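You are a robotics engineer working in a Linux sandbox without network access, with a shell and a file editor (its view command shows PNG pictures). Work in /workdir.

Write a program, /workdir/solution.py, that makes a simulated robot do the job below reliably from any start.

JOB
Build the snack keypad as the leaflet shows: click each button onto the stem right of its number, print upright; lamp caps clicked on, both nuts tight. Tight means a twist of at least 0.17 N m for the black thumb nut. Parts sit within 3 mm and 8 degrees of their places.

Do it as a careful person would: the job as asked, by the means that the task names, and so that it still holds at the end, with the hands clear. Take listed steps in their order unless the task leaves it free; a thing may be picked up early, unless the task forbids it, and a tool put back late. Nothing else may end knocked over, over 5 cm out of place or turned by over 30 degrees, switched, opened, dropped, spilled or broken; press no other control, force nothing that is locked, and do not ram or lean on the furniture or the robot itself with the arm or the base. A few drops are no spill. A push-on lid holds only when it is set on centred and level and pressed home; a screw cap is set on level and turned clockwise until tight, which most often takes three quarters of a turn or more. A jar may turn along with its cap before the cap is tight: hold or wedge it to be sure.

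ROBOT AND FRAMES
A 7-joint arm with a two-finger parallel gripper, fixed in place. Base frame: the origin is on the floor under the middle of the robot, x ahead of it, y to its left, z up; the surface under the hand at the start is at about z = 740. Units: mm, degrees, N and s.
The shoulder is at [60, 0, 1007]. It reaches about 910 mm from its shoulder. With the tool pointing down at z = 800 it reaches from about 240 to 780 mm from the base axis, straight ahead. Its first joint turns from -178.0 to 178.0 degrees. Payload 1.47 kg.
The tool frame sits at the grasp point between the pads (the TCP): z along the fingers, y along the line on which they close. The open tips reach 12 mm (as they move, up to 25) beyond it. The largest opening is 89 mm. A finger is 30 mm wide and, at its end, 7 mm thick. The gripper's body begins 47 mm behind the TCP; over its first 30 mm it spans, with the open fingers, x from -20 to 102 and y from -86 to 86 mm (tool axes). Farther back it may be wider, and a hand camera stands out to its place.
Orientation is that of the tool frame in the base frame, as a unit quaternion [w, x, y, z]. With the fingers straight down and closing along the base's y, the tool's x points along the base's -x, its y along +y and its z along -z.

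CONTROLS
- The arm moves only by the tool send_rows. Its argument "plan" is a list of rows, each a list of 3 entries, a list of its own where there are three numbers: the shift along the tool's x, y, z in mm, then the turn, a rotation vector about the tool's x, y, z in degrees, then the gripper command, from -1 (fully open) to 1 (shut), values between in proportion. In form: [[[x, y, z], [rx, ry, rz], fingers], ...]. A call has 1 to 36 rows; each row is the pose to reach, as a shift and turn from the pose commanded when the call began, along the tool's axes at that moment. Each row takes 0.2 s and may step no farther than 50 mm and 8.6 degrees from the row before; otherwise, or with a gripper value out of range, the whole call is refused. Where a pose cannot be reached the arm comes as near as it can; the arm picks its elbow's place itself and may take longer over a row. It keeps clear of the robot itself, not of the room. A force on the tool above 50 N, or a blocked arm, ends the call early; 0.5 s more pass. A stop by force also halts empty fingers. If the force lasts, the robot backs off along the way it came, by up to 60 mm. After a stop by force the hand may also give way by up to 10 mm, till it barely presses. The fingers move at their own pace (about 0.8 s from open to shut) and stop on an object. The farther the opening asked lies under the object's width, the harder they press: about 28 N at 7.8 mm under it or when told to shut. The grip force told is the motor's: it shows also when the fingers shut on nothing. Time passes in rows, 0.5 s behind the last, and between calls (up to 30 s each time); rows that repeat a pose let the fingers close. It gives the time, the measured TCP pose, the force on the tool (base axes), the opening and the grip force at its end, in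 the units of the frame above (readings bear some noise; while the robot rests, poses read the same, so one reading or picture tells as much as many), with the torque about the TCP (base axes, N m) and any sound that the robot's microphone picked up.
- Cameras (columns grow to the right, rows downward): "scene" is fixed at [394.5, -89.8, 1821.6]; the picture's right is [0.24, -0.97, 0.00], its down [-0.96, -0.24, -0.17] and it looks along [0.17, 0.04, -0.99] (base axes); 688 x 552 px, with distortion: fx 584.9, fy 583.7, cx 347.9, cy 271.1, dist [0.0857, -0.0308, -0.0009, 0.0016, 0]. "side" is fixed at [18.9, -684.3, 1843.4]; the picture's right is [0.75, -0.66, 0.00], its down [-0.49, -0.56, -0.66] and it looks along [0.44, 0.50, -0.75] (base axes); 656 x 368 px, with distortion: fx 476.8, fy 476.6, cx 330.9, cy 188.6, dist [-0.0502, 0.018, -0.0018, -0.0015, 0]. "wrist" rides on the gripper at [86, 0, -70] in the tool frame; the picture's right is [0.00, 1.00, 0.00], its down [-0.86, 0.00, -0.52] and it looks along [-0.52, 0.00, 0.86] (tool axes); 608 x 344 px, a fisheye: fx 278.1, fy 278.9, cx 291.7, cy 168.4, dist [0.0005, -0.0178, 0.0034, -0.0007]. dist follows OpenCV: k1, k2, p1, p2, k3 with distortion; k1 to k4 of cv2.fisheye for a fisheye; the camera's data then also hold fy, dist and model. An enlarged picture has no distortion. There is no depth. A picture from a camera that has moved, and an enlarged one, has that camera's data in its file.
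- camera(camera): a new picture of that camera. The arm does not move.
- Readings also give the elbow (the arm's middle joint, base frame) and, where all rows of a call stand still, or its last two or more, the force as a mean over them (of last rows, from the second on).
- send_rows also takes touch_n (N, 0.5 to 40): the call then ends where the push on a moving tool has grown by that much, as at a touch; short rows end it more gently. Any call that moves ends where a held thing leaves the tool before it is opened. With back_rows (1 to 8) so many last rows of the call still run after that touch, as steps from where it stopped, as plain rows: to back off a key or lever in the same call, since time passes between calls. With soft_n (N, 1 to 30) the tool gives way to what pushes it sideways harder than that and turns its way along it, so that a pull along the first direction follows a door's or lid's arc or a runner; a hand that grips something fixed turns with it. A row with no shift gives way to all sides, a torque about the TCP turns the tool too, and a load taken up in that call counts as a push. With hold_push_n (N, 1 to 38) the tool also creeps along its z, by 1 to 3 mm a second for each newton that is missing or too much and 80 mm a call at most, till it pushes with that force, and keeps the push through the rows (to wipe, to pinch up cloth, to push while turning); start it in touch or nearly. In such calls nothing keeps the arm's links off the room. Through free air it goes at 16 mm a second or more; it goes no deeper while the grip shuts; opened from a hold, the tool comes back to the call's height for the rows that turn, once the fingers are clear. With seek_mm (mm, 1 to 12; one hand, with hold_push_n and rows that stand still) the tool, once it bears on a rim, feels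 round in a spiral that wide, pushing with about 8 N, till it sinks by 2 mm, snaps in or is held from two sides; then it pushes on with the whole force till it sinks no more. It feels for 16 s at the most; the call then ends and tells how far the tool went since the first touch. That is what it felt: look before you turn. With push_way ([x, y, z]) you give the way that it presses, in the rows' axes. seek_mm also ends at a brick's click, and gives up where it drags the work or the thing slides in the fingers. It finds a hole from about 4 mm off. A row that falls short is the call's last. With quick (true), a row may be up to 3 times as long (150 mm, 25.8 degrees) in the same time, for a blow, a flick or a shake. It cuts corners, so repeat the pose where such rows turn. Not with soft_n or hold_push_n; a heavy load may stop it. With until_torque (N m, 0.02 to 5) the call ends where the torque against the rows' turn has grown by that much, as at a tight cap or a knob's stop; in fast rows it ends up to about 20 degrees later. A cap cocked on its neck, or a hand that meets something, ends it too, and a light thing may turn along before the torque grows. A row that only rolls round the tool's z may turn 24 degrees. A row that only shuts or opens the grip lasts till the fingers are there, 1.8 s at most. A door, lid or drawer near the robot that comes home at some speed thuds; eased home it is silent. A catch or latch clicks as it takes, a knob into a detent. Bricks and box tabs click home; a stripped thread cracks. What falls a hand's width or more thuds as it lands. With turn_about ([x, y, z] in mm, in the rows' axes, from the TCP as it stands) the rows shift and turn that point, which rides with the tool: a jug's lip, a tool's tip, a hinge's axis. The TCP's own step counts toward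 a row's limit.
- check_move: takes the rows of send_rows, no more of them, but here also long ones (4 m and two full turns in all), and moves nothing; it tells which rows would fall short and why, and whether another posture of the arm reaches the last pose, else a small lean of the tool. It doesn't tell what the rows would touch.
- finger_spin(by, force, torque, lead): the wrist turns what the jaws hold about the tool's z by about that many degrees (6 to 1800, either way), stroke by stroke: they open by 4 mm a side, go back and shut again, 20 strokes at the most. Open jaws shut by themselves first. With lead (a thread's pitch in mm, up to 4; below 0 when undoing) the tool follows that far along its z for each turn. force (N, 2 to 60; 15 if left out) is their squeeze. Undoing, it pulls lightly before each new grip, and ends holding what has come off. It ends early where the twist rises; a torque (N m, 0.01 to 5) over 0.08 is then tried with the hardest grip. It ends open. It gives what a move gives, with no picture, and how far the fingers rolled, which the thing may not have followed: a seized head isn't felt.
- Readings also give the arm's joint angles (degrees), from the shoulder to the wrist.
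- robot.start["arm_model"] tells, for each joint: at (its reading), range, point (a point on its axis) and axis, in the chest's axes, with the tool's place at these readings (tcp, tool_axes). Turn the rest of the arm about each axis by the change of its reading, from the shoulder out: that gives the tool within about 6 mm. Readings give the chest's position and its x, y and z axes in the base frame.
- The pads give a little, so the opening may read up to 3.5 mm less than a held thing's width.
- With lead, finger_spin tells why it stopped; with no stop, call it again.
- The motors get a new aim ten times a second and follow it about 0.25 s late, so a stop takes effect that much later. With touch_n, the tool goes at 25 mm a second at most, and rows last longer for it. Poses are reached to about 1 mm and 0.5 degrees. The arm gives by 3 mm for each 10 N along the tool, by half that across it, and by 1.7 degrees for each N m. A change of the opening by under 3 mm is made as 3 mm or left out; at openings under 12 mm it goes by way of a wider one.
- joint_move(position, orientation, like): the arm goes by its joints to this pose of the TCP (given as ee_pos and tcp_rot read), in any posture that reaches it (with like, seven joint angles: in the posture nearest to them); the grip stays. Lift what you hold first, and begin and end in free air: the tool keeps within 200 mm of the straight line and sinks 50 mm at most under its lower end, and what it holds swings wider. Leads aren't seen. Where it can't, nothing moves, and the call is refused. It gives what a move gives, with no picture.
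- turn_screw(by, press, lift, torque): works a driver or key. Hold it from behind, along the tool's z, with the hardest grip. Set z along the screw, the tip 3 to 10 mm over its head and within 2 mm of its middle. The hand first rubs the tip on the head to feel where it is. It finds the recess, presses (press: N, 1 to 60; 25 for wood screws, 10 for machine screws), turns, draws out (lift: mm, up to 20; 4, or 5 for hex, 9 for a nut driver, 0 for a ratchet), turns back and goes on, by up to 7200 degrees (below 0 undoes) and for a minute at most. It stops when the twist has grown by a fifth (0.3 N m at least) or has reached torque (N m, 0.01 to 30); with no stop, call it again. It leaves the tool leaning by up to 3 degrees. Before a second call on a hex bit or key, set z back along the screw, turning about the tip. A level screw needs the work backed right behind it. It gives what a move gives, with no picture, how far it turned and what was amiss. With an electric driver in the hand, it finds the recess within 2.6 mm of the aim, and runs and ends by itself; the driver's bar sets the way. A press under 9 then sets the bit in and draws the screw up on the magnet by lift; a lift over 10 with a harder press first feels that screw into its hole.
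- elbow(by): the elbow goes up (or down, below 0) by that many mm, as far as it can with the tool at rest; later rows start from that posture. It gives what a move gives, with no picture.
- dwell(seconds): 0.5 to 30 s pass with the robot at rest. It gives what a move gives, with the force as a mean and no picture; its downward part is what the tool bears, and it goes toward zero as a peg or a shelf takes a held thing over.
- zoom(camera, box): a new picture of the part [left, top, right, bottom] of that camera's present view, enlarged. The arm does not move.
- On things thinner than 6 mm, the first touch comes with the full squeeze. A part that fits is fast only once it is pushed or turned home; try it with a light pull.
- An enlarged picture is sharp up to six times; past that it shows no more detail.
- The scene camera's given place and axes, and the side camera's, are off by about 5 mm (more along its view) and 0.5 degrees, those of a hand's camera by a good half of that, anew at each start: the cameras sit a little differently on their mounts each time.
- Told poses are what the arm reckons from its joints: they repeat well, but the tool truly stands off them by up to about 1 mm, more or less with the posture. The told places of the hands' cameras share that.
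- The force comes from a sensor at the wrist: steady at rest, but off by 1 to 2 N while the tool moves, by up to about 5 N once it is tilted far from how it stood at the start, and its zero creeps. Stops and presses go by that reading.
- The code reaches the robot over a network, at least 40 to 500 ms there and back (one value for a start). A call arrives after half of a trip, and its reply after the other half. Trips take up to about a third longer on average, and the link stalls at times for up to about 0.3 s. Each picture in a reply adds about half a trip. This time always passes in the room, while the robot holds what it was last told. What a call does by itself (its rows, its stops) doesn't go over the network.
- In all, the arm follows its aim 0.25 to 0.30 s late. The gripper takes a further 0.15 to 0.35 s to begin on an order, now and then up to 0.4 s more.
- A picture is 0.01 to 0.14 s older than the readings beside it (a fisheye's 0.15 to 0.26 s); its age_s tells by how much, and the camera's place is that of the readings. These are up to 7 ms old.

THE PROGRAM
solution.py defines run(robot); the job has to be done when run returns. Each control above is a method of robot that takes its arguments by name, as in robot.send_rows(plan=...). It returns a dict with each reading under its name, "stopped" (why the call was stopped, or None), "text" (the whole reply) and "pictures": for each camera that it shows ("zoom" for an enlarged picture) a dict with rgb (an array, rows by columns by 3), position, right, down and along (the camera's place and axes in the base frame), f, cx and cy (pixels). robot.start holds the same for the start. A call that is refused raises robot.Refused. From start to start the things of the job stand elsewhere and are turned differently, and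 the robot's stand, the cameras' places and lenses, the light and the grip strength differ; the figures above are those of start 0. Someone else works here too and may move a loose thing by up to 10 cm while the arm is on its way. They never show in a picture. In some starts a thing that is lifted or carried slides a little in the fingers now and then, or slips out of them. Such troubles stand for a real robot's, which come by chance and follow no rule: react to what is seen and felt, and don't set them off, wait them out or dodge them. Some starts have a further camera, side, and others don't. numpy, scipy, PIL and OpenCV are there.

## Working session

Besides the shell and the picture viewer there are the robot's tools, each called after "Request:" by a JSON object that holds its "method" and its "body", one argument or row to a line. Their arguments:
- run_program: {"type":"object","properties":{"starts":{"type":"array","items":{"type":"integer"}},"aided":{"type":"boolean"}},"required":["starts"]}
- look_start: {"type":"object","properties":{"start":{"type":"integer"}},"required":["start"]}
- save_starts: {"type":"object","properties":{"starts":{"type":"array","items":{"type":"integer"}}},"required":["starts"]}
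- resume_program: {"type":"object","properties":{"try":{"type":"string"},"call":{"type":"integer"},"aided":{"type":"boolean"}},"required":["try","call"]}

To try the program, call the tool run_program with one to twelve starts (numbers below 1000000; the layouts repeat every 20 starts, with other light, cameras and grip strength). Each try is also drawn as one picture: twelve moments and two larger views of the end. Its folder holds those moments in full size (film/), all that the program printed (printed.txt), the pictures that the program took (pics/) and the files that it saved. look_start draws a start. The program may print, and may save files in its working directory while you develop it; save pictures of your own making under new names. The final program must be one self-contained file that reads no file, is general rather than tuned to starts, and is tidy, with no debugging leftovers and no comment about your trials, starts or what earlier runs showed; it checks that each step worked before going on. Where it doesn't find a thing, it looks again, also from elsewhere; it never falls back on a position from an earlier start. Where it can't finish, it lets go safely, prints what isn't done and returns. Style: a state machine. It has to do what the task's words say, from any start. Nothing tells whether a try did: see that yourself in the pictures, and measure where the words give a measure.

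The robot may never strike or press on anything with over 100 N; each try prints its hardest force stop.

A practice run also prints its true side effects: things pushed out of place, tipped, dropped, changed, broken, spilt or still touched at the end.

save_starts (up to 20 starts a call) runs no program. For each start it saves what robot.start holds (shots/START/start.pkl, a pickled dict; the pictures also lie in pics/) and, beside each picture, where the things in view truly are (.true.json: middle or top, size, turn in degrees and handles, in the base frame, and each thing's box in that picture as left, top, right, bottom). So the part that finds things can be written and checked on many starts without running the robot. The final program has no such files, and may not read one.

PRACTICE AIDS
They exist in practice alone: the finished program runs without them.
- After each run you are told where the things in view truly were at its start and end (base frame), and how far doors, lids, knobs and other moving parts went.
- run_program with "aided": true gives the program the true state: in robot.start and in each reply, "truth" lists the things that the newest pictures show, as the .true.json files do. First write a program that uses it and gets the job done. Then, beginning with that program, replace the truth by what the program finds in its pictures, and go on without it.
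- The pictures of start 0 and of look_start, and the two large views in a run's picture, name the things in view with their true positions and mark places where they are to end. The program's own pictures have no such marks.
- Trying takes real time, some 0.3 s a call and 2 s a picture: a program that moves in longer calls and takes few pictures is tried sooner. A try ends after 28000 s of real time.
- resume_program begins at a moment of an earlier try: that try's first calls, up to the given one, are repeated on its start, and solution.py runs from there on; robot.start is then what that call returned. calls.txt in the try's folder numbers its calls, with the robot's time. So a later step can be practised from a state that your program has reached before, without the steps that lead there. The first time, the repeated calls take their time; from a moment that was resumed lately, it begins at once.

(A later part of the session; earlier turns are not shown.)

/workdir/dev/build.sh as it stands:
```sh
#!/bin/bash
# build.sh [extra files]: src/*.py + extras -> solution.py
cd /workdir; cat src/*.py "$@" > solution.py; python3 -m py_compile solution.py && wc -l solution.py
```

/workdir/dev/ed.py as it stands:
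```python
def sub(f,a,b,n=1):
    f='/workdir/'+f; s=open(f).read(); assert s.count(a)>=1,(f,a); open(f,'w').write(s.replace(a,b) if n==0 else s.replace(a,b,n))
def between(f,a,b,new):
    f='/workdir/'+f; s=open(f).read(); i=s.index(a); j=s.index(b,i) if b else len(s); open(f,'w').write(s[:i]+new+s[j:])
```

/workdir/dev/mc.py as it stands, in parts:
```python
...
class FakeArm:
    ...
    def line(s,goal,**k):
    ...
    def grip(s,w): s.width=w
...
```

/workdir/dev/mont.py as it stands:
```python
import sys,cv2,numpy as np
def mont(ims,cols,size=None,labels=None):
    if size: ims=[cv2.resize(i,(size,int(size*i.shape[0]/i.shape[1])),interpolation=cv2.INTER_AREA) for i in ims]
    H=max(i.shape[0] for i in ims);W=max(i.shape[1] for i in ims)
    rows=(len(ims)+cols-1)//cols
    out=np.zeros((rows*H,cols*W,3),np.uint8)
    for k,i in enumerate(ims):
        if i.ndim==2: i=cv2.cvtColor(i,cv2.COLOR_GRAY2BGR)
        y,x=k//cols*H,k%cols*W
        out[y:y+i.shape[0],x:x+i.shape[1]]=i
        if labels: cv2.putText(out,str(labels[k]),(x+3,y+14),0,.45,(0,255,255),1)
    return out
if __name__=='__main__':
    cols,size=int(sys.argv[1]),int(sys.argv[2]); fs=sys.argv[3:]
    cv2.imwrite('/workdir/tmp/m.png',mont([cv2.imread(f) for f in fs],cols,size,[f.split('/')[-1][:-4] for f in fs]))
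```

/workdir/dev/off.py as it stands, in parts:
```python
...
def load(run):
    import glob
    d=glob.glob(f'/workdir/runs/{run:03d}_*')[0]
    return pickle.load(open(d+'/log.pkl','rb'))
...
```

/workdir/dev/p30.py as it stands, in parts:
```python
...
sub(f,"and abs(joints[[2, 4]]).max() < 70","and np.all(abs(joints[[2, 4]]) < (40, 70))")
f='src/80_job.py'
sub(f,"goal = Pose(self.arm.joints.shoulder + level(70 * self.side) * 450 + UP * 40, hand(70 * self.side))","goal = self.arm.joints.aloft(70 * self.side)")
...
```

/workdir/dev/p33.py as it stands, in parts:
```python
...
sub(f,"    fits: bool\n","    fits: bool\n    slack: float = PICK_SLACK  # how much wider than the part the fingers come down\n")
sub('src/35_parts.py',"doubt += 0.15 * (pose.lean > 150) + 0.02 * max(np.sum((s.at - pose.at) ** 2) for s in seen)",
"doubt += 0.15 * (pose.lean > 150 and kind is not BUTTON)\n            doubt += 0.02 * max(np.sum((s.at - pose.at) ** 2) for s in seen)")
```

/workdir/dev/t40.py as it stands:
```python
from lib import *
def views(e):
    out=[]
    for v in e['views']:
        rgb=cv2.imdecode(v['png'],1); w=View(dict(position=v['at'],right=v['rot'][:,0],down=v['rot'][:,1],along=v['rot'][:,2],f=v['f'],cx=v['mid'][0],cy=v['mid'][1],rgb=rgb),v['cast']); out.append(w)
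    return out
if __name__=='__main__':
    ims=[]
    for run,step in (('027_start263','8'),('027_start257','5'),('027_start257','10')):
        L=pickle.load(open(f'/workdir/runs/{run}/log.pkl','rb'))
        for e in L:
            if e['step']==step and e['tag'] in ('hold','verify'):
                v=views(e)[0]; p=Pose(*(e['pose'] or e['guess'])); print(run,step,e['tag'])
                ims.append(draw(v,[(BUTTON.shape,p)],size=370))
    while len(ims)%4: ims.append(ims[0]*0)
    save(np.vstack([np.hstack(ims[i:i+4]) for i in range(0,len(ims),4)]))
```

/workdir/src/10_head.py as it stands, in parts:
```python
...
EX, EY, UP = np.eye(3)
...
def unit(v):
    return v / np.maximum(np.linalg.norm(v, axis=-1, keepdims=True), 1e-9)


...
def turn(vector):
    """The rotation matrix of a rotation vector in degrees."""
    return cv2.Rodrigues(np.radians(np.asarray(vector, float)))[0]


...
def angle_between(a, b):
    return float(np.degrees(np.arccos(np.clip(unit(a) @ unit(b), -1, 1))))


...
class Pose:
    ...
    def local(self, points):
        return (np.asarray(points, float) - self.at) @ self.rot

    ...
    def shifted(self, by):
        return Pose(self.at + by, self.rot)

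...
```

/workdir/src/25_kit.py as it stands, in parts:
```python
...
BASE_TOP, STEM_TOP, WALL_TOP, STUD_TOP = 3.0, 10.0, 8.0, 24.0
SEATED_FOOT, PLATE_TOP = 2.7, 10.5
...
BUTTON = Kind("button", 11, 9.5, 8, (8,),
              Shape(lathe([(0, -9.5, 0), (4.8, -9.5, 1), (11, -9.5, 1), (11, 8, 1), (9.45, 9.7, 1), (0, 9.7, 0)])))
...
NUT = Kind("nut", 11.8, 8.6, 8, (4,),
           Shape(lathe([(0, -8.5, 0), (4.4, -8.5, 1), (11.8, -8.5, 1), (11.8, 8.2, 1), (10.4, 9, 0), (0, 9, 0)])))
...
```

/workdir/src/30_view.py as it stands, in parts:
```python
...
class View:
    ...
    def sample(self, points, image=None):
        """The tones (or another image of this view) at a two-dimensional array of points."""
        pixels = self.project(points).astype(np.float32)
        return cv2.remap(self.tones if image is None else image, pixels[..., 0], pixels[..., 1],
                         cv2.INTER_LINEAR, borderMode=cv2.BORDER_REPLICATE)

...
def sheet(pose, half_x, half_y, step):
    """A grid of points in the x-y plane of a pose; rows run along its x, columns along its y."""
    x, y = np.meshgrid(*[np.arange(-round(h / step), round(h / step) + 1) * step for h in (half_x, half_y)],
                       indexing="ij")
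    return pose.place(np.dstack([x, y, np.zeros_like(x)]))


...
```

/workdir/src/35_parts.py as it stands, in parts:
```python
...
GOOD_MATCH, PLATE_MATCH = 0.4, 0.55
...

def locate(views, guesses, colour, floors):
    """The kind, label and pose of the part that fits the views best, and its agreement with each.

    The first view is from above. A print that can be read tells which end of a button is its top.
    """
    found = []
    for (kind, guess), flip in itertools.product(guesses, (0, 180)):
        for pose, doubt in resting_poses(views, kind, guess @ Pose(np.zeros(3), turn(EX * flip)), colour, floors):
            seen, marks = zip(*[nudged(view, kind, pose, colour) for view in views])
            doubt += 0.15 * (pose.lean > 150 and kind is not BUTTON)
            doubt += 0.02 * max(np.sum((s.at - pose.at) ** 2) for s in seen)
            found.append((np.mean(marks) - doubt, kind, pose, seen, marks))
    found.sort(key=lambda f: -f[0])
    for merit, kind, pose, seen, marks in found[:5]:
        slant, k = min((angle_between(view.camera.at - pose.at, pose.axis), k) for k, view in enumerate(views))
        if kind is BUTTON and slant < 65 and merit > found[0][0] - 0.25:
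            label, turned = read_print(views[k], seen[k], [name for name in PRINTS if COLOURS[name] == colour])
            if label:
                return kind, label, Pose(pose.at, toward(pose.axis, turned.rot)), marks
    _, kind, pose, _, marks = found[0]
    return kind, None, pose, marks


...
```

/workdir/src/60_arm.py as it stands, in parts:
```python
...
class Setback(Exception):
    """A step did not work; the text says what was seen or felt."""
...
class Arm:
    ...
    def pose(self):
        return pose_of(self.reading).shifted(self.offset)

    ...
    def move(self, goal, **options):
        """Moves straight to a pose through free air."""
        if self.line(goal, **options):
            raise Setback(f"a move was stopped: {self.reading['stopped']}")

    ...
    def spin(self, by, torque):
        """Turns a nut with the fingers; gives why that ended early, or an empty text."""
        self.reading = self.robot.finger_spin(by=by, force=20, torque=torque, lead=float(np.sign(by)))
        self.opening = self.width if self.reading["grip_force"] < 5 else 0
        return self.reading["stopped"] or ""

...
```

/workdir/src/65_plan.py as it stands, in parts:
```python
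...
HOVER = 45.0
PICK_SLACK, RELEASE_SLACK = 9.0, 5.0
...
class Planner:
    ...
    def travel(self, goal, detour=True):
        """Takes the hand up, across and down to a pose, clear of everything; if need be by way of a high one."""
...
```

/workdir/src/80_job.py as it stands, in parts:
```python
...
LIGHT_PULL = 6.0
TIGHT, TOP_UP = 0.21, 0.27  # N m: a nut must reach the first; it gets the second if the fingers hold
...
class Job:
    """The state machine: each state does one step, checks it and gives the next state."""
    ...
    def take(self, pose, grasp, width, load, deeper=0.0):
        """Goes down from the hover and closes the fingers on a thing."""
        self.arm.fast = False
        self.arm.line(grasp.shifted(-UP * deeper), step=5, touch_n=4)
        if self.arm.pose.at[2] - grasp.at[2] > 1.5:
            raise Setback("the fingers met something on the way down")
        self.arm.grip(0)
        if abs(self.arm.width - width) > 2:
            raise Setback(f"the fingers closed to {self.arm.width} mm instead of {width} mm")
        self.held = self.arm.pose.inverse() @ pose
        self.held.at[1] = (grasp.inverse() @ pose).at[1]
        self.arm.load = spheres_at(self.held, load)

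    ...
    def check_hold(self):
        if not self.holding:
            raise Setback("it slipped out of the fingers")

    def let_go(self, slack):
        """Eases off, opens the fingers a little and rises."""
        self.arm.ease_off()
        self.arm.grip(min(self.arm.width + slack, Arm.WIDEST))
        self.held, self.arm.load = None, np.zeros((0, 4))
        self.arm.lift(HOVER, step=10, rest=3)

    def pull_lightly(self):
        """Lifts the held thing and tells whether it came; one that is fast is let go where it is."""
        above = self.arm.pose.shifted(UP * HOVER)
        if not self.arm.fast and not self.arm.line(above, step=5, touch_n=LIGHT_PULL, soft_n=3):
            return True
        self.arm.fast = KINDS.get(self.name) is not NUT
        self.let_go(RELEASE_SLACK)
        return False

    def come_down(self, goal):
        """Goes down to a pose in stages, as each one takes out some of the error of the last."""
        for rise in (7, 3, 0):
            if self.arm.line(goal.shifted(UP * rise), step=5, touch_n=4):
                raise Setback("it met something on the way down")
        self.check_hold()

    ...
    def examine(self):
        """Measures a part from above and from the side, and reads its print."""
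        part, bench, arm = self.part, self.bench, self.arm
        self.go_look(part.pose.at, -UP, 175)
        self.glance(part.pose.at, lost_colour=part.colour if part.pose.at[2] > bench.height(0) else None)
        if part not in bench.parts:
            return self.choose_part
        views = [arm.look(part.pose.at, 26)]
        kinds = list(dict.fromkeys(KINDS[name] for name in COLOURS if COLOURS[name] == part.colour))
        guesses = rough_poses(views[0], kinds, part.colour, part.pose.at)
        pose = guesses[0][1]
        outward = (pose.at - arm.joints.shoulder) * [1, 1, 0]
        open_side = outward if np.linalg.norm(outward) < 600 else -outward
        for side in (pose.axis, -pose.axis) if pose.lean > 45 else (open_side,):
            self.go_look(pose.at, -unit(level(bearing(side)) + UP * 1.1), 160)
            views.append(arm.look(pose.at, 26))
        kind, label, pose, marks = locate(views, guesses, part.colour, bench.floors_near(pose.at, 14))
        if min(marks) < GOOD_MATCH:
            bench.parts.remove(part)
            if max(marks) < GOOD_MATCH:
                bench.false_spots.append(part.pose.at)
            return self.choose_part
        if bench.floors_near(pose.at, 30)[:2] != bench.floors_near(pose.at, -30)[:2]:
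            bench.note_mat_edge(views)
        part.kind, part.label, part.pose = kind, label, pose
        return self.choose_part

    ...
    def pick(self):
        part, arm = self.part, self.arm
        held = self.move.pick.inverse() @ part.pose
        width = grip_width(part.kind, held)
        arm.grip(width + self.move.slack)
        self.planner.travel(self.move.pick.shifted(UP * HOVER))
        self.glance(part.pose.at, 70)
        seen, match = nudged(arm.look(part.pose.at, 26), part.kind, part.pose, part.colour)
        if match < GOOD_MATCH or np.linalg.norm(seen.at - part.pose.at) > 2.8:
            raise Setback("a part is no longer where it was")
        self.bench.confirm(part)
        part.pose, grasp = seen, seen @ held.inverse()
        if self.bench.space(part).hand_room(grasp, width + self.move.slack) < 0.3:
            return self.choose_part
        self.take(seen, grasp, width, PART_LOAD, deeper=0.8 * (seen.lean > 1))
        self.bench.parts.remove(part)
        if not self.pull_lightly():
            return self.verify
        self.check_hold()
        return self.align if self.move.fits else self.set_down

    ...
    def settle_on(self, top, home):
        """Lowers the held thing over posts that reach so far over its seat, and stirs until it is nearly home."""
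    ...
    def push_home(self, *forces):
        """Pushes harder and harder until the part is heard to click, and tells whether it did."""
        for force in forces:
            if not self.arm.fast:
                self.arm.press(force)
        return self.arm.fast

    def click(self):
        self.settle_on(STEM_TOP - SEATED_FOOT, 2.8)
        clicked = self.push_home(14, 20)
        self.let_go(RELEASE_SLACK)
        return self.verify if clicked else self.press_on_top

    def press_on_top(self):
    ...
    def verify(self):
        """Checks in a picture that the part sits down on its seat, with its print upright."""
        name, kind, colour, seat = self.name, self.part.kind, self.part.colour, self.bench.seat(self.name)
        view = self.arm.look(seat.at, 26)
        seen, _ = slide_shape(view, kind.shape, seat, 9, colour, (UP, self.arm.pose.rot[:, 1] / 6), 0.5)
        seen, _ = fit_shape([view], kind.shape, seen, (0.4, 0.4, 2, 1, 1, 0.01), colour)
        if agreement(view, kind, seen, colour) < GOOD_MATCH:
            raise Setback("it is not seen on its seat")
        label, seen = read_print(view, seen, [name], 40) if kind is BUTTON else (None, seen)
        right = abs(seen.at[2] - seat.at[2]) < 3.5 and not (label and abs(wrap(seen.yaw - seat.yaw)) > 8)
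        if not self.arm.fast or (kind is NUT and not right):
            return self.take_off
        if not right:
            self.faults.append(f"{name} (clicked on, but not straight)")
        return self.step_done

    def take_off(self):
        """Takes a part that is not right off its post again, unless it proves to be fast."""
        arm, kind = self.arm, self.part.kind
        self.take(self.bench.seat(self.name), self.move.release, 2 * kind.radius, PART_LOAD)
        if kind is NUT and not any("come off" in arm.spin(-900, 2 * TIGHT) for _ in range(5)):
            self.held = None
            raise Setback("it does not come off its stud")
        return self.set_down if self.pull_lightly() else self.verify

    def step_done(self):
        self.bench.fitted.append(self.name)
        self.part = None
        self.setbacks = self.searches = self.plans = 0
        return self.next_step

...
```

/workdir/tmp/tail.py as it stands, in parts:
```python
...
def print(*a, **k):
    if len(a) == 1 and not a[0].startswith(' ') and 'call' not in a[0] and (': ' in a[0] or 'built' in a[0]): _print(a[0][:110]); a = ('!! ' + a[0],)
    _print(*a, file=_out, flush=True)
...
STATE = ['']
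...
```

```bash
cd /workdir/dev && cat > t44.py <<'EOF'
from lib import *
from t40 import views
rows=[]
for f in sorted(glob.glob('/workdir/runs/0[12][0-9]_start*/log.pkl')):
    L=pickle.load(open(f,'rb'))
    for e in L:
        if not isinstance(e,dict) or e.get('tag')!='locate' or not e['views'] or 'png' not in e['views'][0] or 'cast' not in e['views'][0]: continue
        if e['kind'] in ('nut',) and np.min(e['match'])>.4:
            p=Pose(*e['pose']); kind=NUT
            for k,v in enumerate(views(e)):
                eye=unit(p.local(v.camera.at))
                if abs(eye[2])<.5: continue
                end=p@Pose(UP*kind.half*np.sign(eye[2]))
                light=v.sample(sheet(end,6,6,1.5))[...,0]
                rows.append((round(float(np.median(light)-np.median(light[3:6,3:6])),2),f.split('/')[-2],round(p.lean),k,round(float(eye[2]),2)))
rows.sort(reverse=True); print(len(rows)); print(*rows[:22],sep='\n'); print([r for r in rows if r[2]>5])
EOF
timeout 550 python3 t44.py
```

```text
243
(1.59, '027_start272', 0, 1, 0.74)
(1.56, '027_start272', 0, 1, 0.74)
(1.54, '027_start272', 0, 1, 0.74)
(1.48, '027_start272', 0, 0, 1.0)
(1.47, '027_start272', 0, 0, 1.0)
(1.44, '027_start272', 0, 1, 0.74)
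(1.43, '027_start272', 0, 0, 1.0)
(1.42, '027_start272', 0, 0, 1.0)
(1.08, '020_start152', 90, 1, -0.67)
(0.97, '027_start263', 90, 2, -0.67)
(0.92, '024_start211', 90, 1, -0.68)
(0.92, '018_start112', 90, 1, -0.67)
(0.77, '026_start252', 90, 2, -0.69)
(0.12, '024_start215', 0, 1, 0.74)
(0.1, '025_start235', 0, 1, 0.75)
(0.09, '027_start268', 0, 1, 0.74)
(0.09, '024_start219', 0, 1, 0.74)
(0.09, '024_start216', 0, 1, 0.75)
(0.08, '024_start217', 0, 0, 1.0)
(0.07, '027_start263', 90, 1, 0.68)
(0.07, '024_start217', 0, 0, 1.0)
(0.07, '024_start214', 0, 1, 0.74)
[(1.08, '020_start152', 90, 1, -0.67), (0.97, '027_start263', 90, 2, -0.67), (0.92, '024_start211', 90, 1, -0.68), (0.92, '018_start112', 90, 1, -0.67), (0.77, '026_start252', 90, 2, -0.69), (0.07, '027_start263', 90, 1, 0.68), (0.07, '022_start148', 21, 1, 0.51), (0.05, '018_start112', 90, 2, 0.67), (0.04, '026_start252', 90, 1, 0.69), (0.03, '024_start211', 90, 2, 0.67), (0.02, '020_start152', 90, 2, 0.67), (-0.01, '027_start268', 27, 0, 0.89), (-0.01, '020_start148', 27, 0, 0.88), (-0.03, '018_start108', 28, 0, 0.86), (-0.05, '022_start148', 21, 0, 0.92)]
```

```bash
cd /workdir/dev && sed -e "s/in ('nut',)/in ('cap',)/; s/kind=NUT/kind=CAP/" t44.py | sed -e "s/^rows.sort.*/top=sorted([r for r in rows if r[4]>0],reverse=True); foot=sorted([r for r in rows if r[4]<0]); print(len(top),top[:12]); print(len(foot),foot[:12],np.median([r[0] for r in foot]))/" > t45.py; timeout 550 python3 t45.py
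```

```text
446 [(0.3, '026_start252', 90, 1, 0.67), (0.29, '016_start1', 91, 1, 0.64), (0.27, '026_start259', 0, 1, 0.75), (0.27, '025_start220', 90, 1, 0.67), (0.27, '020_start148', 90, 1, 0.67), (0.26, '027_start268', 0, 1, 0.73), (0.26, '026_start248', 90, 1, 0.67), (0.24, '026_start248', 90, 1, 0.67), (0.24, '026_start240', 90, 1, 0.67), (0.24, '024_start219', 0, 1, 0.74), (0.24, '024_start218', 90, 1, 0.67), (0.24, '020_start148', 90, 1, 0.67)]
157 [(-0.54, '022_start141', 90, 2, -0.67), (-0.48, '027_start279', 90, 2, -0.66), (-0.44, '024_start219', 90, 2, -0.67), (-0.27, '027_start261', 90, 2, -0.65), (-0.15, '024_start215', 90, 2, -0.65), (-0.07, '016_start1', 179, 0, -1.0), (-0.07, '016_start31', 179, 0, -1.0), (-0.05, '016_start7', 177, 0, -1.0), (-0.05, '016_start7', 178, 0, -1.0), (-0.04, '016_start1', 178, 0, -1.0), (-0.04, '018_start108', 90, 2, -0.65), (-0.02, '016_start31', 179, 0, -1.0)] 0.84
```

```bash
cd /workdir && cat > tmp/p.py <<'EOF'
import sys; sys.path.insert(0,'/workdir/dev')
from ed import *
J='src/80_job.py'; V='src/35_parts.py'
sub(V,'''def locate(views''','''def hole_in_top(view, kind, pose):
    """Whether a view shows a dark hole where a part at a pose would have its top."""
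    light = view.sample(sheet(pose @ Pose(UP * kind.half), 6, 6, 1.5))[..., 0]
    return (angle_between(view.camera.at - pose.at, pose.axis) < 60
            and np.median(light) - np.median(light[3:6, 3:6]) > 0.45)


def locate(views''')
sub(V,'''            doubt += 0.15 * (pose.lean > 150 and kind is not BUTTON)
''','''            doubt += 0.05 * (kind is not BUTTON and pose.lean > 150)
            doubt += 0.3 * (kind is NUT and any(hole_in_top(view, kind, pose) for view in views))
''')
sub(J,'''        if min(marks) < GOOD_MATCH:
''','''        if sum(mark > GOOD_MATCH for mark in marks) < 2:
''')
sub(J,'''        self.arm.line(grasp.shifted(-UP * deeper), step=5, touch_n=4)
        if self.arm.pose.at[2] - grasp.at[2] > 1.5:
''','''        touched = self.arm.line(grasp.shifted(-UP * deeper), step=5, touch_n=4)
        if touched and self.arm.pose.at[2] - grasp.at[2] > 1.5:
''')
between(J,'    def pull_lightly','    def come_down','''    def pull_lightly(self):
        """Lifts the held thing and tells whether it came; one that has clicked or resists is let go where it is."""
        arm = self.arm
        pull = LIGHT_PULL + max(arm.reading["contact_force"][2], 0)
        stays = arm.fast or arm.line(arm.pose.shifted(UP * HOVER), step=5, touch_n=pull, soft_n=3)
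        self.check_hold()
        if stays:
            self.let_go(RELEASE_SLACK)
        return not stays

''')
sub(J,'''        if not self.pull_lightly():
            return self.verify
        self.check_hold()
        return self.align''','''        if not self.pull_lightly():
            self.move.release = grasp
            return self.verify
        return self.align''')
sub(J,'''        self.settle_on(STEM_TOP - SEATED_FOOT, 2.8)
        clicked = self.push_home(14, 20)
        self.let_go(RELEASE_SLACK)
        return self.verify if clicked else self.press_on_top
''','''        self.settle_on(STEM_TOP - SEATED_FOOT, 2.8)
        self.push_home(14, 20)
        self.let_go(RELEASE_SLACK)
        return self.verify
''')
sub(J,'''        if not self.arm.fast or (kind is NUT and not right):
            return self.take_off
        if not right:
''','''        if kind is NUT and not (right and self.arm.fast):
            return self.take_off
        if not self.arm.fast:
            return self.press_on_top if right else self.take_off
        if not right:
''')
between(J,'''        if kind is NUT and not any("come off"''','    def step_done','''        unscrewed = kind is not NUT or any("come off" in arm.spin(-900, 2 * TIGHT) for _ in range(5))
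        if unscrewed and self.pull_lightly():
            return self.set_down
        if kind is NUT:
            self.held = None
            raise Setback("it does not come off its stud")
        arm.fast = True
        return self.verify

''')
EOF
python3 tmp/p.py; sed -n '/def settle_on/,/def step_done/p' src/80_job.py; sed -n '/def recover/,/def give_up/p' src/80_job.py
```

```text
    def settle_on(self, top, home):
        """Lowers the held thing over posts that reach so far over its seat, and stirs until it is nearly home."""
        self.come_down(self.move.release.shifted(UP * (top + 2)))
        self.arm.line(self.move.release.shifted(-UP * 2), step=2, touch_n=2)
        for rows, stir in ((10, 0), (3, 1), (3, 1.5)):
            if self.over_release() > home:
                self.arm.press(4, rows, stir)
        self.check_hold()
        if self.over_release() > home:
            raise Setback("it did not go down to its seat")

    def push_home(self, *forces):
        """Pushes harder and harder until the part is heard to click, and tells whether it did."""
        for force in forces:
            if not self.arm.fast:
                self.arm.press(force)
        return self.arm.fast

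    def click(self):
        self.settle_on(STEM_TOP - SEATED_FOOT, 2.8)
        self.push_home(14, 20)
        self.let_go(RELEASE_SLACK)
        return self.verify

    def press_on_top(self):
        """Presses a part that is on its stem, but has not clicked, with the shut fingertips."""
        arm, seat = self.arm, self.bench.seat(self.name)
        top = hand_over(seat.at, self.move.release.yaw, 180 - self.move.release.lean, 0, 0)
        top = top.shifted(seat.place(UP * self.part.kind.half) - top.place([-12 * (top.lean < 176), 0, TIP]))
        arm.grip(0)
        arm.line(top.shifted(UP * 10), step=10, touch_n=4)
        arm.line(top.shifted(-UP * 2), step=2, touch_n=3)
        clicked = self.push_home(20, 32)
        arm.lift(HOVER - 10, step=10, rest=3)
        arm.grip(2 * self.part.kind.radius + RELEASE_SLACK)
        return self.verify if clicked else self.take_off

    def screw(self):
        """Sets the nut on its stud and spins it down until the twist has reached TIGHT."""
        arm = self.arm
        self.settle_on(STUD_TOP - PLATE_TOP, 9.5)
        self.held, arm.load = None, np.zeros((0, 4))
        for _ in range(6):
            if not arm.fast and self.over_release() > -2:
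                arm.fast = "torque asked" in arm.spin(800, TIGHT)
        if arm.fast:
            arm.spin(10, TOP_UP)
        arm.lift(HOVER, step=10, rest=3)
        return self.verify

    def verify(self):
        """Checks in a picture that the part sits down on its seat, with its print upright."""
        name, kind, colour, seat = self.name, self.part.kind, self.part.colour, self.bench.seat(self.name)
        view = self.arm.look(seat.at, 26)
        seen, _ = slide_shape(view, kind.shape, seat, 9, colour, (UP, self.arm.pose.rot[:, 1] / 6), 0.5)
        seen, _ = fit_shape([view], kind.shape, seen, (0.4, 0.4, 2, 1, 1, 0.01), colour)
        if agreement(view, kind, seen, colour) < GOOD_MATCH:
            raise Setback("it is not seen on its seat")
        label, seen = read_print(view, seen, [name], 40) if kind is BUTTON else (None, seen)
        right = abs(seen.at[2] - seat.at[2]) < 3.5 and not (label and abs(wrap(seen.yaw - seat.yaw)) > 8)
        if kind is NUT and not (right and self.arm.fast):
            return self.take_off
        if not self.arm.fast:
            return self.press_on_top if right else self.take_off
        if not right:
            self.faults.append(f"{name} (clicked on, but not straight)")
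        return self.step_done

    def take_off(self):
        """Takes a part that is not right off its post again, unless it proves to be fast."""
        arm, kind = self.arm, self.part.kind
        self.take(self.bench.seat(self.name), self.move.release, 2 * kind.radius, PART_LOAD)
        unscrewed = kind is not NUT or any("come off" in arm.spin(-900, 2 * TIGHT) for _ in range(5))
        if unscrewed and self.pull_lightly():
            return self.set_down
        if kind is NUT:
            self.held = None
            raise Setback("it does not come off its stud")
        arm.fast = True
        return self.verify

    def step_done(self):
    def recover(self):
        """Gets the hand clear and takes the step up again from what is then seen."""
        if self.bench is None:
            return self.find_board
        if self.scene_views:
            return self.calibrate
        if not self.holding:
            dropped = self.held is not None
            self.let_go(6)
            if self.part in self.bench.parts:
                if self.part.kind is None:
                    self.bench.parts.remove(self.part)
                self.part.kind = self.part.label = None
            if dropped:
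                return self.search
        elif not self.pull_lightly():
            return self.search if self.name == "plate" else self.verify
        return self.refind_board if self.setbacks % 3 == REFIND_AT else self.next_step

    def give_up(self):
```

```bash
cd /workdir && cat > tmp/p.py <<'EOF'
import sys; sys.path.insert(0,'/workdir/dev')
from ed import *
J='src/80_job.py'
sub(J,'''            dropped = self.held is not None
            self.let_go(6)
            if self.part in self.bench.parts:
                if self.part.kind is None:
                    self.bench.parts.remove(self.part)
                self.part.kind = self.part.label = None
            if dropped:
                return self.search
''','''            self.let_go(6)
            if self.part not in self.bench.parts:
                return self.search
            if self.part.kind is None:
                self.bench.parts.remove(self.part)
            self.part.kind = self.part.label = None
''')
sub(J,'''        if kind is NUT:
            self.held = None
            raise''','''        if kind is NUT:
            self.held = None
            raise''')
EOF
python3 tmp/p.py; cat > dev/e28.py <<'EOF'

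# ---- experiment: false heights, weak pushes, resisted pulls, dropped nuts
_align, _push, _pull = Job.align, Job.push_home, Job.pull_lightly
DONE = set()
def once(self, tag):
    if (self.name, tag) in DONE: return False
    DONE.add((self.name, tag)); return True
def _al(self):
    if 'nut' in self.name and once(self, 'drop'):
        self.planner.travel(self.move.pick.shifted(UP * 70)); self.arm.move(Pose(self.arm.pose.at, self.arm.pose.rot @ turn(EY * (40 if 'left' in self.name else 25))))
        self.arm.grip(self.arm.width + 6); self.arm.grip(0); raise Setback('DROP')
    r = _align(self)
    if self.name in ('red cap', '1', '2', '6', '7') and once(self, 'low'):
        print('   LOW'); self.move.release = self.move.release.shifted(-UP * 3)
    return r
def _ph(self, *forces):
    if self.name in ('green cap', '3', '9') and STATE[0] == 'click' and once(self, 'weak'): print('   WEAK'); return False
    if self.name in ('4', '10') and STATE[0] == 'click' and once(self, 'deaf'):
        _push(self, *forces); print('   DEAF'); self.arm.fast = False; return False
    return _push(self, *forces)
def _pl(self):
    if self.name in ('2', '7') and STATE[0] == 'recover' and once(self, 'resist'):
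        print('   RESIST'); self.let_go(RELEASE_SLACK); return False
    return _pull(self)
Job.align, Job.push_home, Job.pull_lightly = _al, _ph, _pl
EOF
cat dev/debug.py dev/e28.py > tmp/tail.py; bash dev/build.sh tmp/tail.py
```

```text
1930 solution.py
```

Request:
{"method": "run_program", "body": {
  "starts": [263,281,285,290]
}}

```text
start 263: the program ran to its end; ended at 2858 s after 1330 calls; force stops 0; side effects: none; picture: runs/028_start263/film.png
truly, at the start (base frame, mm): face plate middle [655.0, 115.0, 772.0], turned -90.0 degrees; number button middle [629.0, -394.0, 757.0], turned -115.0 degrees; number button middle [685.0, -501.0, 757.0], turned 92.0 degrees; number button middle [453.0, -405.0, 751.0], turned 88.0 degrees; number button middle [453.0, -490.0, 749.0], turned 7.0 degrees; number button middle [519.0, -451.0, 757.0], turned -99.0 degrees; number button middle [577.0, -345.0, 757.0], turned -75.0 degrees; number button middle [576.0, -446.0, 757.0], turned -99.0 degrees; number button middle [578.0, -500.0, 757.0], turned -108.0 degrees; number button middle [503.0, -315.0, 757.0], turned -145.0 degrees; number button middle [630.0, -451.0, 757.0], turned -93.0 degrees; number button middle [578.0, -399.0, 757.0], turned -75.0 degrees; number button middle [630.0, -325.0, 757.0], turned -28.0 degrees; cancel button middle [485.0, 36.0, 757.0], turned 10.0 degrees; red lamp cap middle [532.0, -22.0, 755.0], turned 121.0 degrees; green lamp cap middle [535.0, 35.0, 755.0], turned 74.0 degrees
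truly, at the end (base frame, mm): face plate middle [608.0, -170.0, 789.0], turned -90.0 degrees; number button middle [629.0, -113.0, 784.0], turned -91.0 degrees; number button middle [629.0, -151.0, 784.0], turned -89.0 degrees; number button middle [629.0, -189.0, 784.0], turned -90.0 degrees; number button middle [628.0, -227.0, 784.0], turned -91.0 degrees; number button middle [593.0, -113.0, 784.0], turned -91.0 degrees; number button middle [593.0, -151.0, 784.0], turned -91.0 degrees; number button middle [593.0, -189.0, 784.0], turned -91.0 degrees; number button middle [592.0, -227.0, 784.0], turned -89.0 degrees; number button middle [557.0, -113.0, 784.0], turned -90.0 degrees; number button middle [557.0, -151.0, 784.0], turned -90.0 degrees; number button middle [557.0, -189.0, 784.0], turned -90.0 degrees; number button middle [556.0, -227.0, 784.0], turned -90.0 degrees; cancel button middle [663.0, -227.0, 784.0], turned -91.0 degrees; red lamp cap middle [664.0, -104.0, 784.0], turned 78.0 degrees; green lamp cap middle [664.0, -134.0, 784.0], turned 11.0 degrees
red cap: it did not go down to its seat
1: it did not go down to its seat
2: it did not go down to its seat
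6: the fingers closed to 0.0 mm instead of 22 mm
6: it did not go down to its seat
7: it did not go down to its seat
plate: a move was stopped: stopped in row 6: the held thing left the tool; the commanded pose is now the measu
plate: it slipped out of the fingers
left nut: DROP
right nut: DROP
The keypad is built.
END [] calls 1330 cpu 116 t 2857.6

start 281: the program ran to its end; ended at 1844 s after 938 calls; force stops 0; side effects: none; picture: runs/028_start281/film.png
truly, at the start (base frame, mm): face plate middle [755.0, 315.0, 772.0], turned -90.0 degrees; number button middle [729.0, -194.0, 757.0], turned -115.0 degrees; number button middle [763.0, -294.0, 757.0], turned 83.0 degrees; number button middle [620.0, -195.0, 757.0], turned -93.0 degrees; number button middle [622.0, -304.0, 757.0], turned -105.0 degrees; number button middle [551.0, -241.0, 751.0], turned 85.0 degrees; number button middle [681.0, -113.0, 757.0], turned 156.0 degrees; number button middle [676.0, -246.0, 757.0], turned -99.0 degrees; number button middle [678.0, -300.0, 757.0], turned -108.0 degrees; number button middle [593.0, -71.0, 757.0], turned 69.0 degrees; number button middle [730.0, -251.0, 757.0], turned -93.0 degrees; number button middle [678.0, -199.0, 757.0], turned -75.0 degrees; number button middle [761.0, -113.0, 757.0], turned 175.0 degrees; cancel button middle [587.0, 293.0, 757.0], turned -125.0 degrees; red lamp cap middle [587.0, 205.0, 755.0], turned 32.0 degrees; green lamp cap middle [611.0, 105.0, 755.0], turned -145.0 degrees
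truly, at the end (base frame, mm): face plate middle [710.0, 29.0, 789.0], turned -90.0 degrees; number button middle [729.0, 87.0, 784.0], turned -91.0 degrees; number button middle [729.0, 49.0, 784.0], turned -90.0 degrees; number button middle [729.0, 11.0, 784.0], turned -89.0 degrees; number button middle [729.0, -27.0, 784.0], turned -90.0 degrees; number button middle [693.0, 87.0, 784.0], turned -90.0 degrees; number button middle [693.0, 49.0, 784.0], turned -90.0 degrees; number button middle [693.0, 11.0, 784.0], turned -91.0 degrees; number button middle [693.0, -27.0, 784.0], turned -89.0 degrees; number button middle [657.0, 87.0, 784.0], turned -91.0 degrees; number button middle [657.0, 49.0, 784.0], turned -90.0 degrees; number button middle [657.0, 11.0, 784.0], turned -90.0 degrees; number button middle [657.0, -27.0, 784.0], turned -91.0 degrees; cancel button middle [764.0, -27.0, 784.0], turned -92.0 degrees; red lamp cap middle [764.0, 96.0, 784.0], turned 88.0 degrees; green lamp cap middle [764.0, 66.0, 784.0], turned 28.0 degrees
red cap: it did not go down to its seat
1: it did not go down to its seat
2: it did not go down to its seat
6: it did not go down to its seat
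7: it did not go down to its seat
left nut: DROP
right nut: DROP
The keypad is built.
END [] calls 938 cpu 80 t 1844.4

start 285: the program ran to its end; ended at 1918 s after 977 calls; force stops 0; side effects: none; picture: runs/028_start285/film.png
truly, at the start (base frame, mm): face plate middle [655.0, 215.0, 772.0], turned -90.0 degrees; number button middle [629.0, -294.0, 757.0], turned -115.0 degrees; number button middle [628.0, -445.0, 757.0], turned -84.0 degrees; number button middle [464.0, -286.0, 753.0], turned 23.0 degrees; number button middle [359.0, -392.0, 749.0], turned 43.0 degrees; number button middle [452.0, -363.0, 751.0], turned -86.0 degrees; number button middle [577.0, -245.0, 757.0], turned -75.0 degrees; number button middle [576.0, -346.0, 757.0], turned -99.0 degrees; number button middle [578.0, -400.0, 757.0], turned -108.0 degrees; number button middle [377.0, -144.0, 749.0], turned 23.0 degrees; number button middle [625.0, -362.0, 757.0], turned 138.0 degrees; number button middle [578.0, -299.0, 757.0], turned -75.0 degrees; number button middle [660.0, -249.0, 757.0], turned 14.0 degrees; cancel button middle [528.0, 82.0, 757.0], turned 28.0 degrees; red lamp cap middle [412.0, 44.0, 747.0], turned 178.0 degrees; green lamp cap middle [404.0, 119.0, 747.0], turned -136.0 degrees
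truly, at the end (base frame, mm): face plate middle [607.0, -70.0, 789.0], turned -90.0 degrees; number button middle [628.0, -13.0, 784.0], turned -89.0 degrees; number button middle [628.0, -51.0, 784.0], turned -89.0 degrees; number button middle [627.0, -89.0, 784.0], turned -90.0 degrees; number button middle [627.0, -127.0, 784.0], turned -91.0 degrees; number button middle [592.0, -13.0, 784.0], turned -90.0 degrees; number button middle [592.0, -51.0, 784.0], turned -91.0 degrees; number button middle [591.0, -89.0, 784.0], turned -90.0 degrees; number button middle [591.0, -127.0, 784.0], turned -89.0 degrees; number button middle [556.0, -12.0, 784.0], turned -90.0 degrees; number button middle [556.0, -50.0, 784.0], turned -89.0 degrees; number button middle [555.0, -88.0, 784.0], turned -90.0 degrees; number button middle [555.0, -126.0, 784.0], turned -89.0 degrees; cancel button middle [662.0, -128.0, 784.0], turned -92.0 degrees; red lamp cap middle [663.0, -5.0, 784.0], turned 118.0 degrees; green lamp cap middle [663.0, -35.0, 784.0], turned 16.0 degrees
red cap: it did not go down to its seat
1: it did not go down to its seat
2: it did not go down to its seat
7: it did not go down to its seat
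plate: it did not go down to its seat
left nut: DROP
right nut: DROP
right nut: its post is not seen in its place
The keypad is built.
END [] calls 977 cpu 84 t 1918.3

start 290: the program ran to its end; ended at 1948 s after 902 calls; force stops 0; side effects: none; picture: runs/028_start290/film.png
truly, at the start (base frame, mm): face plate middle [655.0, 215.0, 772.0], turned -90.0 degrees; number button middle [630.0, -305.0, 757.0], turned -28.0 degrees; number button middle [610.0, -464.0, 757.0], turned -130.0 degrees; number button middle [392.0, -278.0, 749.0], turned 9.0 degrees; number button middle [423.0, -362.0, 749.0], turned -27.0 degrees; number button middle [519.0, -351.0, 757.0], turned -99.0 degrees; number button middle [577.0, -245.0, 757.0], turned -75.0 degrees; number button middle [576.0, -346.0, 757.0], turned -99.0 degrees; number button middle [578.0, -400.0, 757.0], turned -108.0 degrees; number button middle [421.0, -158.0, 749.0], turned 70.0 degrees; number button middle [630.0, -351.0, 757.0], turned -93.0 degrees; number button middle [578.0, -299.0, 757.0], turned -75.0 degrees; number button middle [633.0, -242.0, 757.0], turned -103.0 degrees; cancel button middle [525.0, 100.0, 757.0], turned -99.0 degrees; red lamp cap middle [494.0, 208.0, 755.0], turned -106.0 degrees; green lamp cap middle [482.0, 71.0, 755.0], turned -15.0 degrees
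truly, at the end (base frame, mm): face plate middle [608.0, -71.0, 789.0], turned -90.0 degrees; number button middle [627.0, -14.0, 784.0], turned -91.0 degrees; number button middle [627.0, -52.0, 784.0], turned -91.0 degrees; number button middle [627.0, -90.0, 784.0], turned -89.0 degrees; number button middle [627.0, -128.0, 784.0], turned -90.0 degrees; number button middle [591.0, -14.0, 784.0], turned -89.0 degrees; number button middle [591.0, -52.0, 784.0], turned -89.0 degrees; number button middle [591.0, -90.0, 784.0], turned -90.0 degrees; number button middle [591.0, -128.0, 784.0], turned -89.0 degrees; number button middle [555.0, -14.0, 784.0], turned -90.0 degrees; number button middle [555.0, -52.0, 784.0], turned -91.0 degrees; number button middle [555.0, -90.0, 784.0], turned -90.0 degrees; number button middle [555.0, -128.0, 784.0], turned -90.0 degrees; cancel button middle [662.0, -128.0, 784.0], turned -89.0 degrees; red lamp cap middle [662.0, -5.0, 784.0], turned 79.0 degrees; green lamp cap middle [662.0, -35.0, 786.0], turned -128.0 degrees
red cap: it did not go down to its seat
1: it did not go down to its seat
2: it did not go down to its seat
6: it did not go down to its seat
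left nut: DROP
right nut: DROP
The keypad is built.
END [] calls 902 cpu 79 t 1948.2
```

```bash
cd /workdir; awk '/^click \[\[.green cap.\]\]/{f=1} f{print; n++} n>36{exit}' runs/028_start290/dbg.txt | cut -c1-200; echo; awk '/^click \[\[.green cap.\]\]/{f=1} f{print; n++} n>22{exit}' runs/028_start285/dbg.txt | cut -c1-200
```

```text
click [['green cap']] call 145 t=255
     146 send_rows {'touch_n': 4} [665.4, -34.2, 824.0] F [-0.3, 0.3, -0.4] T [-0.04, -0.05, 0.02] w 14.8   
     147 send_rows {'touch_n': 4} [665.2, -33.7, 821.0] F [-0.4, 0.1, -0.5] T [0.01, -0.06, 0.02] w 14.8   
     148 send_rows {'touch_n': 4} [665.4, -34.2, 817.5] F [-0.5, 0.3, -0.3] T [-0.02, -0.07, 0.01] w 14.8   
     149 send_rows {'touch_n': 2} [665.2, -33.9, 812.2] F [-0.3, 0.7, -0.2] T [-0.08, 0.0, 0.02] w 14.8 stopped in row 5: the force on the tool changed by as much as was asked; the commanded pos  
     150 send_rows {'hold_push_n': 4, 'soft_n': 1} [665.2, -33.9, 808.9] F [0.0, 0.5, 3.5] T [-0.02, -0.03, 0.02] w 14.8   
   WEAK
     151 send_rows {} [663.9, -34.1, 806.1] F [-0.6, 0.3, -0.3] T [-0.03, -0.09, 0.02] w 19.6  snap 
     152 send_rows {} [664.3, -34.4, 851.0] F [-0.2, 0.4, -0.3] T [-0.04, -0.04, 0.02] w 19.6   
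verify [['green cap']] call 152 t=269
   fit verify cap [ 0.06 -0.06 -0.23] [-0.1  -0.19 -0.  ] score 0.83 agree 0.55
step_done [['green cap']] call 153 t=269
plan [['C']] call 153 t=269
   move red fits [525.8  99.1 781.6] lean180.0 yaw-10 ax157 -> [ 665.4 -128.   808.3] lean180.0 yaw-0 ax-46 cpu 0.4
pick [['C']] call 153 t=269
   seen [-0.46 -0.12 -0.  ] m 0.98
   held [ 0.5  0.  24.2] lean179.8 yaw0 ax-50 w 22.0 q [ 11.  13.   1. 126.  -0.  41.  22.]
align [['C']] call 162 t=286
   hold OK [-0.32 -0.18 -0.  ] tip 0.6 m 0.85 dyaw 0.0
   post [-0.    0.03 -0.  ] m 0.67
   release [ 665.2 -127.9  808.7] lean179.8 yaw0 ax50 offset [ 0.34 -0.66 -0.07]
click [['C']] call 166 t=291
     167 send_rows {'touch_n': 4} [665.2, -128.7, 824.8] F [-0.2, -0.1, -0.2] T [0.02, -0.02, 0.01] w 22.0   
     168 send_rows {'touch_n': 4} [665.1, -126.9, 821.6] F [-0.3, -0.1, -0.2] T [0.03, -0.03, 0.02] w 22.0   
     169 send_rows {'touch_n': 4} [664.3, -127.2, 818.1] F [-0.3, 0.1, -0.1] T [0.01, -0.03, 0.03] w 22.0   
     170 send_rows {'touch_n': 2} [664.5, -127.5, 809.7] F [-0.7, -0.2, -0.1] T [0.05, -0.09, 0.02] w 22.0 stopped in row 7: the force on the tool changed by as much as was asked; the commanded pos  
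     171 send_rows {'hold_push_n': 14, 'soft_n': 1.75} [664.2, -127.4, 808.3] F [-2.6, 0.5, 13.7] T [0.09, -0.04, 0.02] w 22.0  snap 
     172 send_rows {'hold_push_n': 2, 'soft_n': 1} [664.2, -127.5, 808.3] F [-1.3, 0.4, 4.9] T [-0.02, -0.09, 0.01] w 22.0   
     173 send_rows {} [664.2, -127.5, 808.3] F [-0.6, -0.2, -0.3] T [0.05, -0.09, 0.02] w 26.8   
     174 send_rows {} [663.5, -127.4, 849.5] F [-0.3, 0.0, -0.5] T [0.02, -0.04, 0.01] w 26.8   
verify [['C']] call 174 t=308
   fit verify button [-0.12 -0.15 -0.15] [-0.    0.31 -0.  ] score 0.74 agree 0.92
   REPORT [-0.12 -0.15  0.35] C yaw 1.5
step_done [['C']] call 175 t=308
examine [['1']] call 175 t=308
   locate blue button 1 [ 630.3 -306.3  757.8] lean0.0 yaw61 ax-23 [1.   0.96]
plan [['1']] call 182 t=318

click [['green cap']] call 177 t=283
     178 send_rows {'touch_n': 4} [665.2, -33.4, 822.9] F [0.1, 0.1, 0.7] T [-0.03, 0.03, 0.01] w 14.8   
     179 send_rows {'touch_n': 4} [665.1, -34.2, 819.7] F [-0.1, -0.2, 0.2] T [0.02, -0.01, 0.01] w 14.8   
     180 send_rows {'touch_n': 4} [665.3, -33.5, 816.0] F [0.6, -0.1, 0.8] T [0.01, 0.11, 0.02] w 14.8   
     181 send_rows {'touch_n': 2} [664.7, -33.8, 808.4] F [0.1, -0.2, 0.7] T [-0.04, -0.02, 0.02] w 14.8 stopped in row 6: the force on the tool changed by as much as was asked; the commanded pos  
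   WEAK
     182 send_rows {} [664.7, -33.8, 808.4] F [-0.2, -0.1, 0.2] T [0.0, -0.03, 0.03] w 19.6   
     183 send_rows {} [665.1, -33.5, 853.5] F [0.3, -0.5, 0.0] T [0.08, 0.06, 0.02] w 19.6   
verify [['green cap']] call 183 t=294
   fit verify cap [ 0.05  0.02 -0.42] [ 0.03 -0.03 -0.  ] score 0.86 agree 0.57
press_on_top [['green cap']] call 184 t=294
     185 send_rows {} [665.0, -33.5, 853.4] F [0.2, -0.3, 0.1] T [0.04, 0.04, 0.02] w 0.0   
     186 send_rows {'touch_n': 4} [664.3, -34.3, 829.3] F [0.0, -0.3, 0.2] T [0.04, -0.01, 0.03] w 0.0   
     187 send_rows {'touch_n': 3} [665.2, -32.9, 819.6] F [0.1, 0.0, 0.6] T [-0.01, 0.02, 0.02] w 0.0 stopped in row 7: the force on the tool changed by as much as was asked; the commanded pos  
     188 send_rows {'hold_push_n': 20, 'soft_n': 2.5} [665.6, -33.3, 818.0] F [-2.4, 0.0, 18.4] T [-0.01, 0.14, 0.03] w 0.0  snap 
     189 send_rows {} [662.2, -33.3, 838.7] F [0.1, 0.2, 0.2] T [-0.03, 0.02, 0.02] w 0.0   
     190 send_rows {} [662.2, -33.3, 838.6] F [-0.1, 0.1, 0.4] T [-0.01, 0.0, 0.02] w 19.9   
verify [['green cap']] call 190 t=306
   fit verify cap [ 0.28  0.12 -0.18] [-0.02 -0.09  0.  ] score 0.82 agree 0.55
step_done [['green cap']] call 191 t=306
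plan [['C']] call 191 t=306
   move red fits [528.5  82.3 781.5] lean180.0 yaw118 ax-172 -> [ 665.5 -126.7  808.2] lean180.0 yaw-0 ax152 cpu 0.4
pick [['C']] call 191 t=306
```

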